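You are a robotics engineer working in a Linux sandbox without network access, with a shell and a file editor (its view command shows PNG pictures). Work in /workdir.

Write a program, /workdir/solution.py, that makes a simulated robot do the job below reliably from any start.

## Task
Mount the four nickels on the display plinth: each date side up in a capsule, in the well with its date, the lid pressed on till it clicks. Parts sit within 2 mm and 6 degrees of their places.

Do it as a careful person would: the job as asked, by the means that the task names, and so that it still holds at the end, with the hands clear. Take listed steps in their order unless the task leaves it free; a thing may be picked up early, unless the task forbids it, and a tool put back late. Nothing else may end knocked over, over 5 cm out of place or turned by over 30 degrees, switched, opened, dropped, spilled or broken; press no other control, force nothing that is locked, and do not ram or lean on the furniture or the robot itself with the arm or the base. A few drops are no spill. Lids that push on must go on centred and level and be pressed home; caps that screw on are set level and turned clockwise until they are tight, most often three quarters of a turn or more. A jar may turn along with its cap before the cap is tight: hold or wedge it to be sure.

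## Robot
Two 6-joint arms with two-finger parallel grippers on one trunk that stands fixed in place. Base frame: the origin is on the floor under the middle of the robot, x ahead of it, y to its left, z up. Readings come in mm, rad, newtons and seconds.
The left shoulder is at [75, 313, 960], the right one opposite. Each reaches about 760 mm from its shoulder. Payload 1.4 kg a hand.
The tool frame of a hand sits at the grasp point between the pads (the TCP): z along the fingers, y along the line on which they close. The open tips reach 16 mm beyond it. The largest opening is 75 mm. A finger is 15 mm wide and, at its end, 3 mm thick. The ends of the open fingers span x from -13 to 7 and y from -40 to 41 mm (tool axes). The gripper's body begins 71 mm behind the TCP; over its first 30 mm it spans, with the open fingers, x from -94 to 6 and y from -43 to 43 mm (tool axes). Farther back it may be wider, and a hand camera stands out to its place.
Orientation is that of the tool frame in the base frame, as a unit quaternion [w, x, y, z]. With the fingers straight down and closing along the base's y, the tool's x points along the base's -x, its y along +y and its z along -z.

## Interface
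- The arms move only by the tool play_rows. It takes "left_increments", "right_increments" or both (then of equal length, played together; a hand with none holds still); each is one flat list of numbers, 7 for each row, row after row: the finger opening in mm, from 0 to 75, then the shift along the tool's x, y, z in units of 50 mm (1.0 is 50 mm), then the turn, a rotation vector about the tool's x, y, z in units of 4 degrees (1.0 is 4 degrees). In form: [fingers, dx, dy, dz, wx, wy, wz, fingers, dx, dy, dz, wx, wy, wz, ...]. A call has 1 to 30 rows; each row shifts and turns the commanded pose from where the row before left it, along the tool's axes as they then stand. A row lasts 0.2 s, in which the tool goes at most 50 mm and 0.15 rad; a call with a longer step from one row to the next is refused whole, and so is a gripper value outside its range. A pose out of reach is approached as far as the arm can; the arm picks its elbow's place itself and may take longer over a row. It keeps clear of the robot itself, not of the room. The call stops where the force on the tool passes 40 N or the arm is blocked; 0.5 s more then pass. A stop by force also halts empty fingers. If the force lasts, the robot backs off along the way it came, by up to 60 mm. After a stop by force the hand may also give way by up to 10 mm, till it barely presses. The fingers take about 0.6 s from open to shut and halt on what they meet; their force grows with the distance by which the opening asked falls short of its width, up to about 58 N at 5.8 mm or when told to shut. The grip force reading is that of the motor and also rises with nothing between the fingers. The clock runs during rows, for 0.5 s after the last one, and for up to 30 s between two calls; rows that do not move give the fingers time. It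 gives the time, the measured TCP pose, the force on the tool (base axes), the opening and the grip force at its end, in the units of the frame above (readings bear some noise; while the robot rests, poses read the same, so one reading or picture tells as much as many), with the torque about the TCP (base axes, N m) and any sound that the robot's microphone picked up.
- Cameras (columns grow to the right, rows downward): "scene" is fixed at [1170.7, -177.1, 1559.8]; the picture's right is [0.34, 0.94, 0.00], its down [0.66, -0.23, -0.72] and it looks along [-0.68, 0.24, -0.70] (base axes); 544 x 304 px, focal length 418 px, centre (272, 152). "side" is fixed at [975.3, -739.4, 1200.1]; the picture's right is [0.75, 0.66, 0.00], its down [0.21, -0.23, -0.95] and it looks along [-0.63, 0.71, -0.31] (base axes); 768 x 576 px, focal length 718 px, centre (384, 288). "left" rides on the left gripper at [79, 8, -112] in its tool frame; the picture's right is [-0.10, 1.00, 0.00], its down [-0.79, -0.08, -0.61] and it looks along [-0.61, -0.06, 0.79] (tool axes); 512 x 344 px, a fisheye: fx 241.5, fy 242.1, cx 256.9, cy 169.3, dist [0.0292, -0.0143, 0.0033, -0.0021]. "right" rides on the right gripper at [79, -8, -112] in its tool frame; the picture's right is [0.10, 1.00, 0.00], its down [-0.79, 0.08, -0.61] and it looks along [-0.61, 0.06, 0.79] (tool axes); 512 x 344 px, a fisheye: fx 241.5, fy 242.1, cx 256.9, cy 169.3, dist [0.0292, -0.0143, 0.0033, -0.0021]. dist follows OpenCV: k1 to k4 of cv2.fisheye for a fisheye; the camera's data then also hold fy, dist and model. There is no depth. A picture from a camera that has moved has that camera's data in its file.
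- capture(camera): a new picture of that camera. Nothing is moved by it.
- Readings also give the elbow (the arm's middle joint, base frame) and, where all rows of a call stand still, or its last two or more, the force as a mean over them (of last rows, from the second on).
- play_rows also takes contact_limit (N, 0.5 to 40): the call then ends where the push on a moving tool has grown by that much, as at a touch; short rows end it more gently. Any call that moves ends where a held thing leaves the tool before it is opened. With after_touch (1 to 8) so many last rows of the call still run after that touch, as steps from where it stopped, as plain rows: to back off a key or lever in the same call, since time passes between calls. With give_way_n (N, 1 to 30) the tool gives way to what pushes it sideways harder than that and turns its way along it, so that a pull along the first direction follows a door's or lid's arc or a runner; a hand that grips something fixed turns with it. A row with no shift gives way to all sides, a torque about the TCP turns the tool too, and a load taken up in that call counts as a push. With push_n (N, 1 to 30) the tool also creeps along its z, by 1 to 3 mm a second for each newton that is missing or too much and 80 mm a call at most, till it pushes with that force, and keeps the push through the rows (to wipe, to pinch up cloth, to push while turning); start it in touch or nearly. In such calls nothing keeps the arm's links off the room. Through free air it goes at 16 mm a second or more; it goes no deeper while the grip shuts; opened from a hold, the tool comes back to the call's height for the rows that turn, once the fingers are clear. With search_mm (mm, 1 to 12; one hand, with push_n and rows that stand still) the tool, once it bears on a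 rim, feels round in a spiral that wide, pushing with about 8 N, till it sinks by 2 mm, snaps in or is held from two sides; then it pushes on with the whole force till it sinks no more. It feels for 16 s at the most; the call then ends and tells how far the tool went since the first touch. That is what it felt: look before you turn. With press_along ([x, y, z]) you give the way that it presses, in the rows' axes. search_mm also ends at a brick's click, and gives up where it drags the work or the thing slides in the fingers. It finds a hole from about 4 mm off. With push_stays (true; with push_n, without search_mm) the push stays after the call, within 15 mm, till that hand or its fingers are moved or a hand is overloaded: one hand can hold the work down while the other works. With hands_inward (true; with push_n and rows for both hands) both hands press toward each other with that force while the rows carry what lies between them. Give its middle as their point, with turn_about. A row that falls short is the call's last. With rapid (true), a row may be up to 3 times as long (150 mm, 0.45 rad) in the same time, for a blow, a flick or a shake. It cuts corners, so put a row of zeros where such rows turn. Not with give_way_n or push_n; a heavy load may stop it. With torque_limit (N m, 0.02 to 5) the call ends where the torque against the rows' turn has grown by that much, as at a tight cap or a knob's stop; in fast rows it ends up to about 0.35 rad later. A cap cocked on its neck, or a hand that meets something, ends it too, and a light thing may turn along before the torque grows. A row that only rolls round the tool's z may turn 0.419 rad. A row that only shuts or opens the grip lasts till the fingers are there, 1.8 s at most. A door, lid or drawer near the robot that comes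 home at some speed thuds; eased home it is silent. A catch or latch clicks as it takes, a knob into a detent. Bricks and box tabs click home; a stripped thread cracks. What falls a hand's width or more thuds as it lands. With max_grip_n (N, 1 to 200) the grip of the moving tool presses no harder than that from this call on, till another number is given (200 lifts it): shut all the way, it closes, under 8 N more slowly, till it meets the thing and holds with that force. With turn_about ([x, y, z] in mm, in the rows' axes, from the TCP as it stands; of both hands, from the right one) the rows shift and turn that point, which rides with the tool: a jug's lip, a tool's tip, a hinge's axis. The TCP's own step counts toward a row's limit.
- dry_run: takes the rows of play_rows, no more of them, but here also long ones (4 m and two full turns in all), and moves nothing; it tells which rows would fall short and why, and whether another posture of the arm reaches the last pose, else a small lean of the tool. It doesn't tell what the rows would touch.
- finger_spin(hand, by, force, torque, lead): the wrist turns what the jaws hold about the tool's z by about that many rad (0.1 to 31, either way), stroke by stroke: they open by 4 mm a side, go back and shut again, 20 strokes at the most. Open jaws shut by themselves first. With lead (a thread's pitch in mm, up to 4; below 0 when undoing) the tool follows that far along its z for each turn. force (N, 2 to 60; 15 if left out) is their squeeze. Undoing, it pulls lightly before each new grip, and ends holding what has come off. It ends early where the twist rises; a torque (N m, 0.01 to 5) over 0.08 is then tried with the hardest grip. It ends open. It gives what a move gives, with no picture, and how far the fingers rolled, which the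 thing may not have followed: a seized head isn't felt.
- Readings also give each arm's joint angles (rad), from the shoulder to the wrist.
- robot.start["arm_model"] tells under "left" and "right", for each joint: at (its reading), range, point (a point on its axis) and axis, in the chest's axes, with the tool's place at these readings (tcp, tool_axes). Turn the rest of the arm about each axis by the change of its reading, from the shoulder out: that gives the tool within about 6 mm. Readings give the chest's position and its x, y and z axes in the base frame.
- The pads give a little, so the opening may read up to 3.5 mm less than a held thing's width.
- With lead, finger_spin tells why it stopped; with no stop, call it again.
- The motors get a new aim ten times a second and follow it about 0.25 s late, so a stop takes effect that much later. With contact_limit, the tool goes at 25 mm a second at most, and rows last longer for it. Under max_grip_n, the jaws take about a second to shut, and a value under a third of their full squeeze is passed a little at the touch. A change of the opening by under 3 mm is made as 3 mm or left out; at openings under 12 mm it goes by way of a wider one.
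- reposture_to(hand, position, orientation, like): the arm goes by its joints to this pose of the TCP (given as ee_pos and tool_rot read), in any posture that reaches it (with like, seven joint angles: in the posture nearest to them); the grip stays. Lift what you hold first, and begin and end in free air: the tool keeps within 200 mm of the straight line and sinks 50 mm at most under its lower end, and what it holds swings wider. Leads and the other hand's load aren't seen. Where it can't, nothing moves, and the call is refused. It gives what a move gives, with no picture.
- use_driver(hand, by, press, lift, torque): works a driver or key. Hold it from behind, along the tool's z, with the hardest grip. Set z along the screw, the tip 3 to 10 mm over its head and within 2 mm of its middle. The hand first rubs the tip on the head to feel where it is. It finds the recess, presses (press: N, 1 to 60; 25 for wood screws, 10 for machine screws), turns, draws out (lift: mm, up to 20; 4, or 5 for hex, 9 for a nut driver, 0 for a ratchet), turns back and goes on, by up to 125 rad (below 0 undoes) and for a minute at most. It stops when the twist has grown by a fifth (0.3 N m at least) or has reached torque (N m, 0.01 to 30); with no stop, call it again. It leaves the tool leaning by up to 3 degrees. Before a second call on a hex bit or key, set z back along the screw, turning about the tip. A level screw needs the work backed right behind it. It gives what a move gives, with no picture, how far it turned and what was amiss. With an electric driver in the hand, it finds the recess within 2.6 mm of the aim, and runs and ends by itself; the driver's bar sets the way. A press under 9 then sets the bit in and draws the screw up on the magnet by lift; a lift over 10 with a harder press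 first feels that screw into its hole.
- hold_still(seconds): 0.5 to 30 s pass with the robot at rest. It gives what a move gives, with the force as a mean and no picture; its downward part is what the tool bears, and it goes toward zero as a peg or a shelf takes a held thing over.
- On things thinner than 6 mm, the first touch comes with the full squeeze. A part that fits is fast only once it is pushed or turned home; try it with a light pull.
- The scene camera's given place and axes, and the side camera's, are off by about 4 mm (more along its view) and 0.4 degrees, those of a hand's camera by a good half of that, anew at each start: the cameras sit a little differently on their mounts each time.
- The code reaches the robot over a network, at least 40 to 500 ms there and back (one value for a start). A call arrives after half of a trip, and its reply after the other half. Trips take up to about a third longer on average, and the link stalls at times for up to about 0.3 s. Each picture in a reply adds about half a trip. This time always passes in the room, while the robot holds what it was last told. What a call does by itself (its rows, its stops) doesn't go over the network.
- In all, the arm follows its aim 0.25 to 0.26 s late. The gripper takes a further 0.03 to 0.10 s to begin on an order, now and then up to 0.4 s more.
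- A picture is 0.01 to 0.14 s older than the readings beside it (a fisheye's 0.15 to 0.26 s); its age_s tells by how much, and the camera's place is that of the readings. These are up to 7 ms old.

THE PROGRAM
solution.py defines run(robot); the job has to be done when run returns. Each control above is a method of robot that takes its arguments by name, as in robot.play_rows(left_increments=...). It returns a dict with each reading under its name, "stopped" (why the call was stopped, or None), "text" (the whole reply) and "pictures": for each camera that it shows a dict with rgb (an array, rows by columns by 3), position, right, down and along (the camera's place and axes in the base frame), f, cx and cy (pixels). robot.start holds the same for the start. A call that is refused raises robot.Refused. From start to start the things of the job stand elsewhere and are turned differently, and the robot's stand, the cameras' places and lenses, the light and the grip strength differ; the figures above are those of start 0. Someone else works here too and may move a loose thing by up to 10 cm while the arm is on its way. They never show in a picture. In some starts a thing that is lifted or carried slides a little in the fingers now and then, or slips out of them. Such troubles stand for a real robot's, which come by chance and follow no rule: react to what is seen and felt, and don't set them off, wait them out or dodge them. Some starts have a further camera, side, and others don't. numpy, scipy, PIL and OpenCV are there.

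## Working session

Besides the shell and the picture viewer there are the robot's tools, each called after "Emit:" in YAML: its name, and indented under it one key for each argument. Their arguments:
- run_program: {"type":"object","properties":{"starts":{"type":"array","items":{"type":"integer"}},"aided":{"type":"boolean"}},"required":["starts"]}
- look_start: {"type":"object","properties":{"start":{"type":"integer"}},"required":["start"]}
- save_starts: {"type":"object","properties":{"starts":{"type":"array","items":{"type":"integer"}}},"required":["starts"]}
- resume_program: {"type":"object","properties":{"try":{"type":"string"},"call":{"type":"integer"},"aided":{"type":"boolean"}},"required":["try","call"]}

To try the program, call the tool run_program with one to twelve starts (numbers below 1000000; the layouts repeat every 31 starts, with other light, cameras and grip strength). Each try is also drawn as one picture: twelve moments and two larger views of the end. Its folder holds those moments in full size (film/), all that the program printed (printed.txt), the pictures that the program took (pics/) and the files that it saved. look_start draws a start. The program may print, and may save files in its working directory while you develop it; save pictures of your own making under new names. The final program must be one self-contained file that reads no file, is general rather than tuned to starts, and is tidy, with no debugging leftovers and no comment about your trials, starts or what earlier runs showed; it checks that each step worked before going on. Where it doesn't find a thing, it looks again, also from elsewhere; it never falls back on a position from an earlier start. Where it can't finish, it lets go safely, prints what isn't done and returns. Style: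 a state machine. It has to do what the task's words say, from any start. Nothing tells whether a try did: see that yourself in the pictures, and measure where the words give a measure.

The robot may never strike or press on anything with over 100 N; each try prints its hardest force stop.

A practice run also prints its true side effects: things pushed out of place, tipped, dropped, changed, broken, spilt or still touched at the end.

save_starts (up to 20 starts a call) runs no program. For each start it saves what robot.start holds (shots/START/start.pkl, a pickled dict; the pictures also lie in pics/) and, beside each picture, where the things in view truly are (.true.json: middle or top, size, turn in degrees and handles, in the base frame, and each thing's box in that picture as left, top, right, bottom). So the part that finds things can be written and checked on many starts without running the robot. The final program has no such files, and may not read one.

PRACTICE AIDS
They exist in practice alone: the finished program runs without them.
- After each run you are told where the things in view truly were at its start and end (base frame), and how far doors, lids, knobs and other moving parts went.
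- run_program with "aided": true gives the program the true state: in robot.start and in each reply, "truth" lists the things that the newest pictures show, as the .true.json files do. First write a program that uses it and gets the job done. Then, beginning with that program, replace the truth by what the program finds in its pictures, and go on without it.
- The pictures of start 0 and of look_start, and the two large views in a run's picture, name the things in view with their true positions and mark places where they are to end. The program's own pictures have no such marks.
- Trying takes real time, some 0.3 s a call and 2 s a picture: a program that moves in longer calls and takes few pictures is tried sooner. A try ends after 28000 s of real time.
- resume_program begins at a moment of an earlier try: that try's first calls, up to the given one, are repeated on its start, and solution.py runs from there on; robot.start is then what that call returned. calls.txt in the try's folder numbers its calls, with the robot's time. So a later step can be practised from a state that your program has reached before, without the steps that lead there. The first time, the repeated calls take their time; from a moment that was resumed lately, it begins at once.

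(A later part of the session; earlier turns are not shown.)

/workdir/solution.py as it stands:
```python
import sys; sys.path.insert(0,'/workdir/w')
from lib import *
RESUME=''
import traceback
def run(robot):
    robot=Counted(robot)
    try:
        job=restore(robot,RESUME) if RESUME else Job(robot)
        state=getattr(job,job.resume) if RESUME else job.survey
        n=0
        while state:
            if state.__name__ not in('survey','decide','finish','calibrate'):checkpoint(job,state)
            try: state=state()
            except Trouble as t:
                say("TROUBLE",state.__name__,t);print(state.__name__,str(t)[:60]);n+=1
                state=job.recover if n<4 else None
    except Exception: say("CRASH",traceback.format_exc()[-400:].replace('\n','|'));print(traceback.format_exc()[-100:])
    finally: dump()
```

```bash
cd /workdir && ls && ls src w && wc -l src/*.py && cat w/mk.sh w/build.sh w/drv.py
```

```text
pics
runs
shots
solution.py
src
start0
w
src:
a_geom.py
b_vision.py
c_things.py
d_chain.py
e_arm.py
f_world.py
g_plan.py
h_job.py
y_dev.py

w:
__pycache__
a.png
ba.py
build.sh
cal.pkl
cal.py
cal2.py
cal3.py
cal4.py
common.py
drv.py
e.sh
ed.py
exp.py
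feas.py
fing.py
g_job_old.py
head.py
kin.py
l0.png
l1.png
lay.py
lays.pkl
lays.py
lib.py
m.png
m1.py
m2.py
m3.py
mask.py
mk.sh
o.sh
off.py
p1.py
p2.py
p3.py
p4.py
plans.pkl
plot.py
q1.py
reach.py
s1.py
sh.py
short.py
t1.py
t10.py
t11.py
t12.py
t13.py
t14.py
t15.py
t16.py
t2.py
t3.py
t4.py
t5.py
t6.py
t7.py
t8.py
t9.py
v0.py
v1.py
   58 src/a_geom.py
  162 src/b_vision.py
   86 src/c_things.py
   52 src/d_chain.py
  263 src/e_arm.py
  120 src/f_world.py
   87 src/g_plan.py
  438 src/h_job.py
  100 src/y_dev.py
 1366 total
# dev build: sh w/mk.sh [checkpoint path]
cd /workdir; sh w/build.sh; (echo "import sys; sys.path.insert(0,'/workdir/w')"; echo "from lib import *"; echo "RESUME='$1'"; cat w/drv.py) > solution.py
cd /workdir/src; cat [a-y]_*.py > /workdir/w/lib.py
import traceback
def run(robot):
    robot=Counted(robot)
    try:
        job=restore(robot,RESUME) if RESUME else Job(robot)
        state=getattr(job,job.resume) if RESUME else job.survey
        n=0
        while state:
            if state.__name__ not in('survey','decide','finish','calibrate'):checkpoint(job,state)
            try: state=state()
            except Trouble as t:
                say("TROUBLE",state.__name__,t);print(state.__name__,str(t)[:60]);n+=1
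                state=job.recover if n<4 else None
    except Exception: say("CRASH",traceback.format_exc()[-400:].replace('\n','|'));print(traceback.format_exc()[-100:])
    finally: dump()
```

```bash
cd /workdir && cat src/a_geom.py src/b_vision.py src/c_things.py
```

```text
"""Mount four nickels on the display plinth: capsule, coin and lid for each dated well."""
import itertools

import cv2
import numpy as np
from scipy import fft, ndimage
from scipy.spatial.transform import Rotation

# ------------------------------------------------------------------ geometry (mm, rad)

UP = np.array([0.0, 0.0, 1.0])
TABLE_HEIGHT = 760.0


def frame(position=(0, 0, 0), turn=(0, 0, 0)):
    """A 4x4 pose from a position and a rotation vector or matrix."""
    pose = np.eye(4)
    pose[:3, :3] = turn if np.ndim(turn) == 2 else Rotation.from_rotvec(turn).as_matrix()
    pose[:3, 3] = position
    return pose


def inverse(pose):
    return frame(-pose[:3, 3] @ pose[:3, :3], pose[:3, :3].T)


def transform(pose, points):
    return np.asarray(points, float) @ pose[:3, :3].T + pose[:3, 3]


def turn_of(pose):
    return Rotation.from_matrix(pose[:3, :3]).as_rotvec()


def difference(goal, pose):
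    """Shift and turn, in the outer frame, that take pose to goal."""
    return np.r_[goal[:3, 3] - pose[:3, 3], turn_of(goal @ inverse(pose))]


def heading(vector):
    return np.arctan2(vector[1], vector[0])


def wrap(angle):
    return (angle + np.pi) % (2 * np.pi) - np.pi


def length(vector):
    return float(np.linalg.norm(vector))


def level(x, y, yaw):
    """A pose on the table."""
    return frame((x, y, TABLE_HEIGHT), yaw * UP)


def flat(pose):
    return np.array([pose[0, 3], pose[1, 3], heading(pose[:, 0])])


# ------------------------------------------------------------------ vision
# An edge model is an array with one row for each point of an outline: place (3), tangent (3, counter-
# clockwise from above), colour weights (3, higher inside; all zero: any step), side (+1: seen only where the outline faces
# the camera, -1: only where it faces away) and group (outlines that share one blur allowance).

GROUPS = 5


def outline(points, tangents, contrast, group, side=0):
    return np.c_[points, tangents, np.tile([*contrast, side, group], (len(points), 1))]


def polyline(corners, contrast, group, spacing=2.5, inset=1.5):
    parts = []
    for start, end in zip(np.array(corners[:-1], float), np.array(corners[1:], float)):
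        span = length(end - start)
        along = np.linspace(inset, span - inset, max(2, int(span / spacing)))
        tangent = (end - start) / span
        parts.append(outline(start + along[:, None] * tangent, np.tile(tangent, (len(along), 1)), contrast, group))
    return np.vstack(parts)


def rectangle(centre, width, depth, contrast, group):
    signs = [(1, 1), (-1, 1), (-1, -1), (1, -1), (1, 1)]
    return polyline([np.add(centre, (a * width / 2, b * depth / 2, 0)) for a, b in signs], contrast, group)


def circle(centre, radius, contrast, group, side=0, count=48):
    angle = np.arange(count) * 2 * np.pi / count
    outward = np.c_[np.cos(angle), np.sin(angle), np.zeros(count)]
    return outline(centre + radius * outward, np.cross(UP, outward), contrast, group, side)


class View:
    """A picture with its lens, its given pose and a mask of the pixels that show nothing of use."""

    def __init__(self, picture):
        self.lens = picture
        self.pose = frame(picture["position"], Rotation.from_matrix(
            np.array([picture["right"], picture["down"], picture["along"]]).T).as_matrix())
        self.rgb = cv2.GaussianBlur(picture["rgb"].astype(np.float32), (0, 0), 0.7)
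        self.hidden = cv2.dilate((cv2.blur(self.rgb.max(2), (5, 5)) < 4).astype(np.uint8), np.ones((9, 9)))

    def project(self, points):
        """Pixels of points given in the camera's frame."""
        lens = self.lens
        if "dist" in lens:
            radius = np.hypot(points[..., 0], points[..., 1]) + 1e-9
            angle = np.minimum(np.arctan2(radius, points[..., 2]), 1.4)
            scale = angle * np.polyval([*lens["dist"][::-1], 1], angle ** 2) / radius
        else:
            scale = 1 / np.maximum(points[..., 2], 1.0)
        focal = np.array([lens["f"], lens.get("fy", lens["f"])])
        return points[..., :2] * scale[..., None] * focal + [lens["cx"] - 0.5, lens["cy"] - 0.5]

    def sample(self, pixels):
        return cv2.remap(self.rgb, pixels.astype(np.float32), None, cv2.INTER_LINEAR, borderMode=cv2.BORDER_REPLICATE)

    def shows(self, pixels):
        rows, columns = self.hidden.shape
        inside = (pixels > 3).all(-1) & (pixels < [columns - 4, rows - 4]).all(-1)
        index = np.where(inside[..., None], pixels, 0).round().astype(int)
        return inside & (self.hidden[index[..., 1], index[..., 0]] == 0)

    def hide(self, points, margin=3):
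        """Masks the hull of points given in the camera's frame."""
        hull = cv2.convexHull(self.project(points).round().astype(np.int32))
        cv2.fillConvexPoly(self.hidden, hull, 1)
        cv2.polylines(self.hidden, [hull], True, 1, 2 * margin)

    def find_edges(self, model, to_camera, reach):
        """Looks across each model edge, up to reach pixels away, for the step in colour that it makes."""
        place, tangent, contrast = model[:, :3], model[:, 3:6], model[:, 6:9]
        pixels = self.project(transform(to_camera, place))
        along = self.project(transform(to_camera, place + 0.1 * tangent)) - pixels
        outward = along[:, ::-1] * [-1, 1] / (np.linalg.norm(along, axis=1)[:, None] + 1e-9)
        facing = ((inverse(to_camera)[:3, 3] - place) * np.cross(tangent, UP)).sum(1)
        visible = self.shows(pixels) & (facing * model[:, 9] >= 0)
        offsets = np.arange(-reach - 1, reach + 1.01, 0.5)
        profile = self.sample(pixels[:, None] + offsets[:, None] * outward[:, None])
        step = profile[:, :-2] - profile[:, 2:]
        step = np.where(contrast.any(1)[:, None], (step * contrast[:, None]).sum(2), np.sqrt((step ** 2).mean(2)))
        before, middle, after, offsets = step[:, :-2], step[:, 1:-1], step[:, 2:], offsets[2:-2]
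        merit = np.where((middle >= before) & (middle > after), middle, 0) * np.exp(-0.5 * (offsets / reach) ** 2)
        best = np.arange(len(model)), merit.argmax(1)
        bend = np.minimum(before[best] - 2 * middle[best] + after[best], -1e-6)
        offset = offsets[best[1]] + np.clip(0.25 * (before[best] - after[best]) / bend, -0.5, 0.5)
        strength = np.where(visible & (merit[best] > 2.5), np.minimum(middle[best] / 15, 1), 0)
        return pixels + offset[:, None] * outward, outward, strength, visible


class Fit:
    """The rigid motion of a model that lays its edges best on one or more pictures.

    shots holds (view, model, model-to-camera pose); spread is how far the model may be off (three shifts,
    three turns about pivot); reaches are the widths in pixels of the successive edge searches.
    """

    def __init__(self, shots, spread, reaches, pivot=(0, 0, 0)):
        self.pivot, self.spread = np.array(pivot, float), np.array(spread, float)
        state = np.zeros(6 + GROUPS)
        for reach in reaches:
            found = [view.find_edges(model, pose @ self.motion_of(state), reach) for view, model, pose in shots]
            strength, visible = (np.concatenate([edges[k] for edges in found]) for k in (2, 3))
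            prior = 1 / np.r_[self.spread, np.full(GROUPS, 0.4 / reach)] ** 2
            misses = self.misses(shots, found, state)
            slope = np.array([self.misses(shots, found, state + 1e-4 * unit) - misses
                              for unit in np.eye(len(state))]).T / 1e-4
            for _ in range(5):
                weight = strength / (1 + (misses / max(0.35, 0.2 * reach)) ** 2)
                change = -np.linalg.solve(slope.T @ (slope * weight[:, None]) + np.diag(prior),
                                          slope.T @ (weight * misses) + prior * state)
                state, misses = state + change, misses + slope @ change
        self.state, self.motion = state, self.motion_of(state)
        self.agreeing = (np.abs(misses) < 0.7) & (strength > 0)
        self.count = int(self.agreeing.sum())
        self.share = self.count / max(1, visible.sum())
        self.found, self.residual = found, misses  # DEV

    def motion_of(self, state):
        return frame(self.pivot + state[:3], state[3:6]) @ frame(-self.pivot)

    def misses(self, shots, found, state):
        motion = self.motion_of(state)
        return np.concatenate([
            ((view.project(transform(pose @ motion, model[:, :3])) - edges[0]) * edges[1]).sum(1)
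            + state[6 + model[:, 10].astype(int)] for (view, model, pose), edges in zip(shots, found)])


def search(view, camera, model, centre, span, yaws, cell):
    """The score and the best level pose of a model within span of centre; an edge that fails to show counts against."""
    size = fft.next_fast_len(int(2 * (span + np.abs(model[:, :2]).max() + 20) / cell))
    axis = (np.arange(2 * size) - size) * cell / 2
    x, y = np.meshgrid(axis, axis, indexing="ij")
    layers = []
    for group in np.unique(model[:, 10]):
        edges = model[model[:, 10] == group]
        ground = np.stack([x, y, np.full_like(x, edges[:, 2].mean())], -1) + centre
        pixels = view.project(transform(inverse(camera), ground))
        shade = cv2.GaussianBlur(view.sample(pixels) @ edges[0, 6:9].astype(np.float32), (0, 0), 1.6)[::2, ::2]
        fall_x, fall_y = np.gradient(-shade)
        shown = view.shows(pixels[::2, ::2])
        fall = (fall_x + 1j * fall_y) * shown
        layers.append((fft.fft2((fall / (np.abs(fall) + 6)).astype(np.complex64)), edges, 1))
    layers.append((fft.fft2(shown.astype(np.complex64)), model, 0))
    allowed = np.hypot(x, y)[::2, ::2] <= span
    best = (-np.inf, None)
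    for yaw in yaws:
        total = 0
        for spectrum, edges, directed in layers:
            place = (edges[:, 0] + 1j * edges[:, 1]) * np.exp(1j * yaw) / cell
            kernel = np.zeros((size, size), np.complex64)
            np.add.at(kernel, (place.real.round().astype(int), place.imag.round().astype(int)),
                      (edges[:, 4] - 1j * edges[:, 3]) * np.exp(1j * yaw) if directed else -0.2)
            total = total + spectrum * np.conj(fft.fft2(kernel))
        score = np.where(allowed, fft.ifft2(total).real, -len(model)) / len(model)
        i, j = np.unravel_index(score.argmax(), score.shape)
        if score[i, j] > best[0]:
            best = (float(score[i, j]), frame(np.add(centre, (axis[2 * i], axis[2 * j], 0)), yaw * UP))
    return best


# ------------------------------------------------------------------ the things of the job
# A board's frame lies under its middle on the table, x along its length. A part's place is the middle of its underside.

RED, BLUE, YELLOW, BLUISH = (1, 0, 0), (0, 0, 1), (0.7, 0.7, -1.4), (-1, -0.3, 1.3)
LIGHT, DARK, ANY = (0.33, 0.34, 0.33), (-0.33, -0.34, -0.33), (0, 0, 0)
ROW = [np.array([x, 12.0, 0.0]) for x in (-75, -25, 25, 75)]      # wells, and the coins' pedestals
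SQUARE = [np.array([x, y, 0.0]) for x in (-28, 28) for y in (-30, 30)]
PLINTH_TOP, WELL_RADIUS, WELL_DEPTH, BOARD_TOP, PEDESTAL_TOP = 18.0, 15.9, 2.1, 8.0, 19.0


class Kind:
    """Sizes of a part.

    grip is the height of the fingertips over its underside, hollow how far it sinks over a narrow support; waits and
    ends are the heights of its underside on its board and in a well, released that of the fingertips as they let it go.
    """

    def __init__(self, name, radius, height, grip, hollow, waits, released, ends, rings):
        self.name, self.radius, self.height, self.grip, self.hollow = name, radius, height, grip, hollow
        self.waits, self.released, self.ends = waits, released, ends
        self.edges = np.vstack([circle((0, 0, z), r, contrast, 2 + k) for k, (r, z, contrast) in enumerate(rings)])

    def __reduce__(self):  # DEV
        return self.name.upper()  # DEV

    def hull(self):
        return np.vstack([circle((0, 0, z), self.radius + 0.5, ANY, 0, count=16)[:, :3] for z in (0, self.height)])


CAPSULE = Kind("capsule", 15.5, 6, 1.8, 0, 17.0, 19.3, 15.5, [(10.95, 5.0, LIGHT), (14.2, 6.0, DARK)])
COIN = Kind("coin", 10.6, 2, -1.0, 0, 19.0, 22.2, 18.0, [(10.6, 2, ANY)])
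LID = Kind("lid", 17.3, 4, -0.7, 3, 19.0, 20.0, 18.5, [(17.6, 2.5, BLUE)])
BLURRED_CAPSULE = np.vstack([circle((0, 0, 4.5), 9.3, LIGHT, 2), circle((0, 0, 4.5), 16, DARK, 3)])


class Part:
    def __init__(self, kind, board, place):
        self.kind, self.board, self.place = kind, board, np.array(place, float)

    def position(self):
        return transform(self.board.pose, self.place)

    def edges(self, from_afar):
        """Its outlines in the frame of its board."""
        return (BLURRED_CAPSULE if from_afar and self.kind is CAPSULE else self.kind.edges)[::2] + np.r_[self.place, np.zeros(8)]


class Board:
    def __init__(self, name):
        self.name, self.pose, self.parts = name, None, []
        self.size = np.array({"plinth": (210, 80), "coin": (200, 62)}.get(name, (100, 110)))
        label = {"plinth": (0, -36, PLINTH_TOP), "coin": (0, -31.7, BOARD_TOP + 0.6)}.get(name)
        self.labels = [seat + label for seat in ROW] if label else []
        self.dates = [(0.0, None)] * len(self.labels)       # the sharpest picture of each label
        for kind, seats in ((COIN, ROW), (CAPSULE, SQUARE), (LID, SQUARE)):
            if kind.name == name:
                self.parts = [Part(kind, self, seat + kind.waits * UP) for seat in seats]

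    def hull(self):
        return [(x * self.size[0] / 2, y * self.size[1] / 2, z) for x in (-1, 1) for y in (-1, 1) for z in (0, 22)]

    def parts_at(self, seat):
        return [part for part in self.parts if length((part.place - seat)[:2]) < 25]

    def edges(self, from_afar=False):
        """What shows of the board, with the parts that it now carries."""
        if self.name == "plinth":
            edges = [rectangle(label, 44, 18, RED, 0) for label in self.labels]
            top = rectangle(PLINTH_TOP * UP, 206.3, 76.2, BLUISH, 3)[::2]
            edges.append(top[top[:, 1] > -37])
            for seat in ROW:
                there = [part for part in self.parts_at(seat) if part.kind is not COIN]
                if there:
                    edges.append(there[-1].edges(from_afar))
                else:
                    edges.append(circle(seat + PLINTH_TOP * UP, WELL_RADIUS, RED, 1, 1))
                    edges.append(circle(seat + (PLINTH_TOP - WELL_DEPTH) * UP, WELL_RADIUS, RED, 2, -1))
            return np.vstack(edges)
        edges = [rectangle(BOARD_TOP * UP, *self.size, YELLOW, 0)]
        if self.name == "coin":
            labels = np.vstack([rectangle(label, 44.7, 18, BLUE, 1) for label in self.labels])
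            edges = [labels[labels[:, 1] > -28], edges[0][edges[0][:, 1] > -7]]
        own = [part for part in self.parts if part.kind.name == self.name and not (from_afar and part.kind is COIN)]
        return np.vstack(edges + [part.edges(from_afar) for part in own])
```

```bash
cd /workdir && cat src/d_chain.py src/e_arm.py src/f_world.py
```

```text
# ------------------------------------------------------------------ kinematics

JOINTS = [0, 1, 3, 4, 5, 6]     # of the seven readings: base, shoulder, elbow, wrist pitch, wrist yaw, roll
STRAIGHTEST_ELBOW = 0.25


def tool_turn(yaw, tilt):
    """Tool axes with the closing line level; a positive tilt leans the fingers toward yaw, away from the camera."""
    return Rotation.from_euler("ZY", [yaw, -tilt]).as_matrix() @ np.diag([-1.0, 1.0, -1.0])


class Chain:
    def __init__(self, model, chest):
        self.zero = np.array(model["at"])[JOINTS]
        self.limits = np.array(model["range"])[JOINTS]
        self.points = transform(chest, model["point"])[JOINTS]
        axes = np.array(model["axis"])[JOINTS] @ chest[:3, :3].T
        self.axes = axes / np.linalg.norm(axes, axis=1)[:, None]
        self.tool = chest @ frame(model["tcp"], Rotation.from_matrix(np.array(model["tool_axes"]).T).as_matrix())

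    def forward(self, joints, point=(0, 0, 0)):
        """Pose of a point of the tool, and its Jacobian."""
        link, axes, points = np.eye(4), [], []
        turns = Rotation.from_rotvec(self.axes * (joints - self.zero)[:, None]).as_matrix()
        for axis, origin, turn in zip(self.axes, self.points, turns):
            axes.append(link[:3, :3] @ axis)
            points.append(transform(link, origin))
            link = link @ frame(origin - turn @ origin, turn)
        pose = link @ self.tool @ frame(point)
        return pose, np.vstack([np.cross(axes, pose[:3, 3] - points).T, np.transpose(axes)])

    def allows(self, joints, margin):
        return bool(np.all((joints > self.limits[:, 0] + margin) & (joints < self.limits[:, 1] - margin)))

    def solve(self, goal, joints, point=(0, 0, 0), roll=None):
        """Joints for a pose of a point of the tool, or None. With roll, that joint is set and the yaw left free."""
        joints, scale = np.array(joints, float), np.array([1, 1, 1, 300, 300, 300])
        for _ in range(40):
            pose, jacobian = self.forward(joints, point)
            error = difference(goal, pose)
            if roll is not None:
                error[3:] = np.cross(pose[:3, :3] @ goal[2, :3], UP)
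                error[5], jacobian[5] = roll - joints[5], np.eye(6)[5]
            error, jacobian = error * scale, jacobian * scale[:, None]
            if np.abs(error).max() < 0.002:
                return joints
            step = np.linalg.solve(jacobian.T @ jacobian + np.eye(6), jacobian.T @ error)
            joints = joints + step * min(1, 0.3 / np.abs(step).max())
            joints[2] = max(joints[2], STRAIGHTEST_ELBOW)
        return None


# ------------------------------------------------------------------ one arm

RESERVE = 12.0      # of the reach, for what the camera may yet correct
FRICTION = np.array([4.5, 14.0, 7.5, 10.5, 9.5, 10.0]) * 1e-3     # how far a joint trails its aim
DETOUR = np.array([5.0, 2.0, 6.0, 6.0, 10.0, 10.0]) * 1e-3
JOINT_PACE = np.array([0.1, 0.07, 0.09, 0.12, 0.15, 0.15])        # in one row
STIFFNESS = np.array([80.0, 80.0, 80.0, 10.0, 10.0, 10.0]) * 1e3  # N mm per rad
FINGER_BACK = np.array([(6.2, 0.5, 13.7), (6.2, 2.3, 13.7), (6.9, 7.1, -14.2), (6.1, 21.7, -47.3)])
FINGER_PAD = np.array([(-33.4, 0, -27.3), (-20.1, 0, -2.3), (-8.3, 0, 11.7)])
FINGER_HULLS = [np.vstack([FINGER_BACK[:3], FINGER_PAD[1:]]),
                np.vstack([FINGER_BACK[2:], FINGER_PAD[:2], [(6, 24, -56), (4, 22, -72), (-45, 0, -72)]])]
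BODY_HULL = [(x, y, z) for x, z in ((2, -72), (-12, -58), (2, -100), (-5, -135)) for y in (-41, 41)]


class Trouble(Exception):
    """A step did not work out."""


class Stance:
    """A way to hold the tool. Its tip is the corner of the fingers' ends that then lies lowest."""

    def __init__(self, tilt_degrees, roll):
        self.tilt, self.roll = np.radians(tilt_degrees), roll
        self.tip = np.array([np.clip(tilt_degrees, -7.0, 6.3), 0, 15.3])
        self.level = tool_turn(0, self.tilt).T

    def __reduce__(self):  # DEV
        return ([k for k, v in globals().items() if v is self] + [(Stance, (np.degrees(self.tilt), self.roll))])[0]  # DEV


UPRIGHT = Stance(0, 0.0)
OVERHEAD = Stance(-26, 2.0)     # reaches far and looks down on the fingertips; more tilt brings the gripper's heel too low


def finger_edges(opening):
    parts = []
    for side in (-1, 1):
        for corners in (FINGER_BACK, FINGER_PAD):
            parts.append(polyline(((corners + (0, opening / 2, 0)) * (1, side, 1))[::-side], (-1, 0, 0), 0, 1.5, 0.4))
    return np.vstack(parts)


class Arm:
    """Joint-level control. The true joints are taken to be the read ones plus a bias that the camera measures."""

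    def __init__(self, robot, hand):
        self.robot, self.hand, self.reading = robot, hand, robot.start
        self.side = 1 if hand == "left" else -1
        chest = frame(self.reading["chest position"], np.transpose(self.reading["chest axes"]))
        self.chain = Chain(robot.start["arm_model"][hand], chest)
        self.base = self.chain.points[0]
        self.bias, self.trim = np.zeros(6), np.zeros(3)
        self.held, self.held_at = None, None
        self.stance, self.tip = UPRIGHT, UPRIGHT.tip
        self.other_lean, self.sure = (np.zeros(6), np.zeros(3)), False
        self.opening, self.clicked, self.adrift = 75.0, False, False
        self.aim, self.command = self.joints(), self.read_pose()
        self.mount = self.given_mount = inverse(self.read_pose()) @ View(self.reading["pictures"][hand]).pose
        self.measure_reach()

    def read(self, name):
        return self.reading[f"{self.hand}_{name}"]

    def read_pose(self):
        w, *xyz = self.read("tool_rot")
        return frame(self.read("ee_pos"), Rotation.from_quat([*xyz, w]).as_matrix())

    def joints(self):
        """The read joints, sharpened by the tool position, which is read more finely."""
        joints = np.array(self.read("joint angles"))[JOINTS]
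        pose, jacobian = self.chain.forward(joints)
        miss = self.read_pose()[:3, 3] - pose[:3, 3]
        return joints + np.linalg.lstsq(np.vstack([jacobian[:3], 200 * np.eye(6)]), np.r_[miss, np.zeros(6)])[0]

    def now(self):
        return self.joints() + self.bias

    def use(self, stance):
        """Changes the stance. Leaning the other way loads the wrist the other way, with a bias of its own."""
        if (stance.tilt > 0) != (self.stance.tilt > 0):
            self.other_lean, (self.bias, self.trim) = (self.bias, self.trim), self.other_lean
            self.sure = False
        self.stance, self.tip = stance, stance.tip

    def pose(self, point=None):
        return self.chain.forward(self.now(), self.tip if point is None else point)[0]

    def camera(self, wrist=(0, 0)):
        return self.chain.forward(self.now() + np.r_[0, 0, 0, wrist, 0])[0] @ self.mount

    def solve(self, position, stance, point=None):
        """True joints that put the tip, or another point of the tool, at position; None where out of reach."""
        roll = -self.side * stance.roll + self.bias[5]
        guess = [-heading(position - self.base), 0.8, 1.2, 1.0, np.pi / 2, roll]
        goal = frame(position, tool_turn(0, stance.tilt))
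        joints = self.chain.solve(goal, guess, stance.tip if point is None else point, roll)
        return joints if joints is not None and self.chain.allows(joints - self.bias, 0.04) else None

    def measure_reach(self):
        """Finds how far from its base the arm can work in the overhead stance."""
        near, far = 450.0, 700.0
        for _ in range(8):
            radius = (near + far) / 2
            spot = (self.base[0] + radius, self.base[1], TABLE_HEIGHT + 15)
            near, far = (near, radius) if self.solve(np.array(spot), OVERHEAD) is None else (radius, far)
        self.reach = near - RESERVE

    def spare(self, position):
        return self.reach - length((position - self.base)[:2])

    def toward(self, position, radius):
        """The point nearest to position within radius of the arm's base."""
        away = (position - self.base) * (1, 1, 0)
        return position - away * max(0, 1 - radius / length(away))

    def stance_for(self, position, yaw, tilt_degrees):
        """The stance that gives the tool this yaw and tilt with its tip at position; None where out of reach."""
        guess = [-heading(position - self.base), 0.8, 1.2, 1.0, np.pi / 2, 0]
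        goal = frame(position, tool_turn(yaw, np.radians(tilt_degrees)))
        joints = self.chain.solve(goal, guess, Stance(tilt_degrees, 0).tip)
        if joints is None or not self.chain.allows(joints - self.bias, 0.2):
            return None
        return Stance(tilt_degrees, -self.side * (joints - self.bias)[5])

    def joints_for(self, position, point=None):
        joints = self.solve(position, self.stance, point)
        if joints is None:
            raise Trouble(f"the {self.hand} arm does not reach {position.round()}")
        return joints

    def joints_near(self, position):
        """Joints for position or, where that is out of reach, for the first point on the way to the base that is not."""
        for radius in np.arange(length((position - self.base)[:2]), 200, -6):
            joints = self.solve(self.toward(position, radius), self.stance)
            if joints is not None:
                return joints
        return self.joints_for(position)

    def play(self, aims, **options):
        """One row for each set of joint aims. Rows are rounded as the robot rounds them, so that no error adds up."""
        for first in range(0, len(aims), 30):
            rows = []
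            for self.aim in aims[first:first + 30]:
                step = inverse(self.command) @ self.chain.forward(self.aim)[0]
                shift, turn = step[:3, 3].round(1), np.degrees(turn_of(step)).round(2)
                self.command = self.command @ frame(shift, np.radians(turn))
                rows += [self.opening, *shift / 50, *turn / 4]
            self.reading = self.robot.play_rows(**{f"{self.hand}_increments": [float(v) for v in rows]}, **options)
            trace("play", self)  # DEV
            self.clicked |= any(sound in self.reading["text"].partition("heard")[2] for sound in ("snap", "click"))
            if self.reading["stopped"]:
                self.aim, self.command, self.adrift = self.joints(), self.read_pose(), True
                raise Trouble(self.reading["stopped"])

    def realign(self):
        """After a stop the robot's commanded pose is known only roughly; this sets it anew. Needs free air."""
        if not self.adrift:
            return
        pose = self.chain.forward(self.aim)[0]
        *xyz, w = Rotation.from_matrix(pose[:3, :3]).as_quat().tolist()
        self.reading = self.robot.reposture_to(hand=self.hand, position=pose[:3, 3].tolist(), orientation=[w, *xyz],
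                                               like=np.insert(self.aim, 2, 0).tolist())
        self.command, self.adrift = pose, False
        trace("reposture", self)  # DEV

    def ramp(self, aims, pace):
        """Rows from the present aim through the given ones, at most pace mm each."""
        rows, last = [], self.aim
        for aim in aims:
            gap = difference(self.chain.forward(aim)[0], self.chain.forward(last)[0])
            count = int(max(length(gap[:3]) / pace, length(gap[3:]) / 0.11, np.abs((aim - last) / JOINT_PACE).max())) + 1
            rows += list(np.linspace(last, aim, count + 1)[1:])
            last = aim
        return rows

    def move(self, *stops, pace=30, **options):
        """Goes through true joint positions, to within some millimetres, easing in and out."""
        rows = np.array([self.aim] + self.ramp([joints - self.bias for joints in stops], pace))
        self.play(list(ndimage.uniform_filter1d(np.pad(rows, ((0, 2), (0, 0)), "edge"), 3, 0, mode="nearest")), **options)

    def travel(self, position, height):
        """Rises to height and swings round the arm's base to above position, or as near to it as it reaches."""
        start, end = (self.toward(spot, self.reach - 10 if self.stance is OVERHEAD else np.inf) - self.base
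                      for spot in (self.pose()[:3, 3], position))
        stops = []
        for share in np.linspace(0, 1, int(length((end - start)[:2]) / 60) + 2):
            radius = (1 - share) * length(start[:2]) + share * length(end[:2])
            angle = heading(start) + share * wrap(heading(end) - heading(start))
            stops.append(self.joints_near(np.r_[self.base[:2] + radius * np.array([np.cos(angle), np.sin(angle)]), height]))
        self.move(*stops, pace=25)

    def rise(self, height):
        """Goes straight up to height."""
        self.move(self.joints_near(np.r_[self.pose()[:2, 3], height]), pace=12)

    def settle(self, position, point=None):
        """Comes straight down onto a place, after a small detour that makes every joint arrive from the same side.

        The last row takes back the lead over the friction, under which the arm would creep on.
        """
        way = np.array([1, -1, -1, 1, self.side, self.side])
        above, goal = (self.joints_for(position + self.trim + rise * UP, point) - self.bias - way * FRICTION for rise in (5, 0))
        detour = above + way * (2 * FRICTION + DETOUR)
        self.play(self.ramp([detour], 12) + [*np.linspace(detour, above, 4), *np.linspace(above, goal, 5)[1:],
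                                             goal, goal, goal + way * FRICTION])

    def exert(self, joints, force, torque=(0, 0, 0)):
        """The aim that holds the arm at true joints while its tip exerts a force and a torque."""
        load = self.chain.forward(joints, self.tip)[1].T @ np.r_[force, torque] / STIFFNESS
        return joints - self.bias + load + FRICTION * np.clip(load / FRICTION, -1, 1)

    def grip(self, opening, **options):
        self.opening = float(opening)
        self.play([self.aim], **options)

    def grips(self, kind):
        return abs(self.read("opening") + 1 - 2 * kind.radius) < 2.5

    def held_height(self):
        """Of the held part's underside over the tip."""
        return (self.stance.level.T @ (self.held_at - self.tip))[2]

    def picture(self):
        reply = self.robot.capture(camera=self.hand)
        trace("picture", self, reply)  # DEV
        return View(reply["pictures"][self.hand])

    def view(self):
        """A picture with the gripper masked, taken at rest so that the last readings hold for it."""
        view = self.picture()
        for _ in range(2):
            if length((view.pose @ inverse(self.given_mount) - self.read_pose())[:3, 3]) > 1.5:
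                say("  restless")  # DEV
                self.play([self.aim] * 3)
                view = self.picture()
        for hull in self.gripper():
            view.hide(transform(inverse(self.mount), hull))
        return view

    def gripper(self):
        """Convex pieces of the gripper, in the tool's frame."""
        return [(hull + (0, self.read("opening") / 2, 0)) * (1, side, 1) for hull in FINGER_HULLS for side in (-1, 1)] + [BODY_HULL]

    def limbs(self):
        """Convex pieces that hold the whole arm, in the base frame."""
        tool, cube = self.pose((0, 0, 0)), np.array([*itertools.product((-1, 1), repeat=3)])
        spine = [self.base, self.read("elbow"), transform(tool, (-44, 0, -240)), transform(tool, (-44, 0, -100))]
        links = [np.vstack([start + 35 * cube, end + 35 * cube]) for start, end in zip(spine, spine[1:])]
        return links + [transform(tool, hull) for hull in self.gripper() + [(0, 0, -85) + cube * (90, 40, 25)]]

    def calibrate(self):
        """How well the outline of the fingers shows at three openings, and where the camera sits according to it."""
        shots = []
        for opening in (20, 45, 75):
            self.opening = opening
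            self.play([self.aim] * 3)
            shots.append((self.picture(), finger_edges(self.read("opening")), inverse(self.mount)))
        self.given_mount = inverse(self.read_pose()) @ shots[-1][0].pose
        fit = Fit(shots, [4, 4, 4, 1e-4, 1e-4, 1e-4], (12, 9, 6, 4, 3, 2, 2))
        trace("calibrate", self, fit)  # DEV
        return fit.share, inverse(fit.motion) @ self.mount


# ------------------------------------------------------------------ keeping track of boards and parts

def find_boards(view, camera, boards, others):
    """Searches a picture for boards one after another; gives the score and the pose of each."""
    unmasked, found = view.hidden.copy(), {}
    for board in others:
        view.hide(transform(inverse(camera) @ board.pose, board.hull()), 1)
    for board in boards:
        yaws = np.radians(np.arange(0, 360, 4))
        if not board.labels and len(board.parts) == len(SQUARE):
            yaws = yaws[:45]
        found[board] = search(view, camera, board.edges(from_afar=True), (520, 0, TABLE_HEIGHT), 450, yaws, 3.5)
        view.hide(transform(inverse(camera) @ found[board][1], board.hull()), 1)
    view.hidden = unmasked
    return found


def follow(view, board, pose, span, turn):
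    """The pose of a board that a fixed camera sees within span and turn degrees of pose; None if it does not show."""
    yaws = flat(pose)[2] + np.radians(np.arange(-turn, turn + 1, 2))
    pose = search(view, view.pose, board.edges(from_afar=True), pose[:3, 3], span, yaws, 3.0)[1]
    fit = Fit([(view, board.edges(), inverse(view.pose) @ pose)], [5, 5, 1e-3, 1e-5, 1e-5, 0.05], (4, 3, 2, 2))
    say("  follow", board.name, fit.count, fit.share)  # DEV
    return level(*flat(pose @ fit.motion)) if fit.count > 70 and fit.share > 0.6 else None


def fit_board(arm, board, view, guesses, rough):
    """The best fit of a board to a hand's picture from some guesses, and its pose in the camera's frame."""
    spread, reaches = ([8, 8, 8, 0.03, 0.03, 0.05], (9, 7, 5, 3, 2, 2)) if rough else ([2, 2, 2, 0.01, 0.01, 0.01], (5, 3, 2, 2))
    fits = [(Fit([(view, board.edges(), guess)], spread, reaches, transform(inverse(arm.mount @ guess), arm.tip)), guess)
            for guess in guesses]
    fit, guess = max(fits, key=lambda found: found[0].count * found[0].share)
    return fit, guess @ fit.motion


def locate(arm, board, view, span=0, turn=15):
    """Fits the board in a hand's picture, and corrects the arm's bias and the board's pose to agree with it.

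    With a span, the board is first searched for that far from its last pose and turned by up to turn degrees.
    """
    def guess(camera):
        yaws = flat(board.pose)[2] + np.radians(np.arange(-turn, turn + 1, 3))
        return inverse(camera) @ search(view, camera, board.edges(from_afar=True), board.pose[:3, 3], span, yaws, 3.0)[1]

    expected = inverse(arm.camera()) @ board.pose
    if span:
        fit, seen = fit_board(arm, board, view, [guess(arm.camera()), expected], True)
        if fit.share < 0.8 and not arm.sure and turn < 45:
            wrists = np.radians([*itertools.product(range(-9, 13, 3), (-4, 0, 4))])
            fit, seen = fit_board(arm, board, view, [guess(arm.camera(wrist)) for wrist in wrists], True)
        if board.labels:
            fit, seen = fit_board(arm, board, view, [seen @ frame(k * (ROW[1] - ROW[0])) for k in range(-2, 3)], True)
    else:
        fit, seen = fit_board(arm, board, view, [expected], False)
    trace("locate", arm, board, fit)  # DEV
    tip = inverse(arm.mount @ seen) @ frame(arm.tip)
    surprise = difference(board.pose @ tip, arm.pose())
    moved = (length(surprise[:2]) > 30 or abs(surprise[5]) > 0.17) if arm.sure else length(surprise[:2]) > 55
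    say("  surprise", surprise[:3], np.degrees(surprise[3:]), moved) if span else 0  # DEV
    if fit.count < (70 if moved else 30) or fit.share < (0.7 if moved or fit.count < 60 else 0.55):
        return False
    looseness = 20 if moved else 0.3 if arm.stance.tilt > 0 else 1
    weights = np.r_[np.array([1, 1, 1, 2, 2, 2.5]) * (0.015 if span else 0.005), np.array([5, 5, 0.01]) * looseness]
    for _ in range(4):
        pose, jacobian = arm.chain.forward(arm.now(), arm.tip)
        lever = np.cross(UP, pose[:3, 3] - board.pose[:3, 3])
        slope = np.c_[jacobian, -np.eye(6)[:, :2], -np.r_[lever, UP]]
        change = weights * (np.linalg.pinv(slope * weights) @ difference(board.pose @ tip, pose))
        arm.bias = arm.bias + change[:6]
        board.pose = level(*flat(board.pose) + change[6:])
    arm.sure = True
    return True


def note_dates(arm, board, view):
    """Keeps a flattened picture, free of shading, of each label that shows wholly and sharper than before."""
    grid = np.stack(np.meshgrid(np.arange(-20.5, 20.6, 0.25), np.arange(7.5, -7.6, -0.25), 0), -1)[:, :, 0]
    for k, label in enumerate(board.labels):
        pixels = view.project(transform(inverse(arm.camera()) @ board.pose, grid + label))
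        scale = np.linalg.svd([(pixels[0, -1] - pixels[0, 0]) / 41, (pixels[-1, 0] - pixels[0, 0]) / 15])[1][1]
        if scale > board.dates[k][0] and view.shows(pixels).all():
            shade = view.sample(pixels).mean(2)
            shade /= cv2.GaussianBlur(cv2.dilate(shade, np.ones((15, 15))), (0, 0), 8)
            board.dates[k] = (scale, shade - cv2.GaussianBlur(shade, (0, 0), 6))


def pair_dates(plinth, coin_board):
    """For each well the number of the coin label that looks like its own, and the lead over the next best pairing."""
    if any(patch is None for _, patch in plinth.dates + coin_board.dates):
        return None, 0
    likeness = np.array([[cv2.matchTemplate(coin, well[6:-6, 8:-8], cv2.TM_CCOEFF_NORMED).max()
                          for _, coin in coin_board.dates] for _, well in plinth.dates])
    wells = range(len(ROW))
    ranked = sorted((likeness[wells, order].sum(), order) for order in itertools.permutations(wells))
    say("DATES", ranked[-1][1], ranked[-1][0] - ranked[-2][0], likeness[wells, ranked[-1][1]], np.array([s for s, _ in plinth.dates + coin_board.dates]))  # DEV
    return ranked[-1][1], ranked[-1][0] - ranked[-2][0]


def sight(arm, part, view, reach=5):
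    """Refines a part's place on its board; tells whether it is there."""
    to_camera = inverse(arm.camera()) @ part.board.pose @ frame(part.place)
    fit = Fit([(view, part.kind.edges, to_camera)], [3, 3, 1e-3, 1e-5, 1e-5, 1e-5], (reach, 3, 2, 2))
    trace("sight", arm, part, fit)  # DEV
    if fit.count < 14 or fit.share < 0.55:
        return False
    part.place = part.place + fit.state[:3]
    return True


def sight_held(arm, view):
    """Refines where the held part sits between the fingers; tells whether it is there."""
    to_camera = inverse(arm.mount) @ frame(arm.held_at, arm.stance.level)
    fit = Fit([(view, arm.held.kind.edges, to_camera)], [3, 0.5, 1e-3, 1e-5, 1e-5, 1e-5], (5, 3, 2, 2))
    trace("held", arm, arm.held, fit)  # DEV
    if fit.count < 12 or fit.share < 0.55:
        return False
    arm.held_at = arm.held_at + arm.stance.level @ fit.state[:3]
    return True
```

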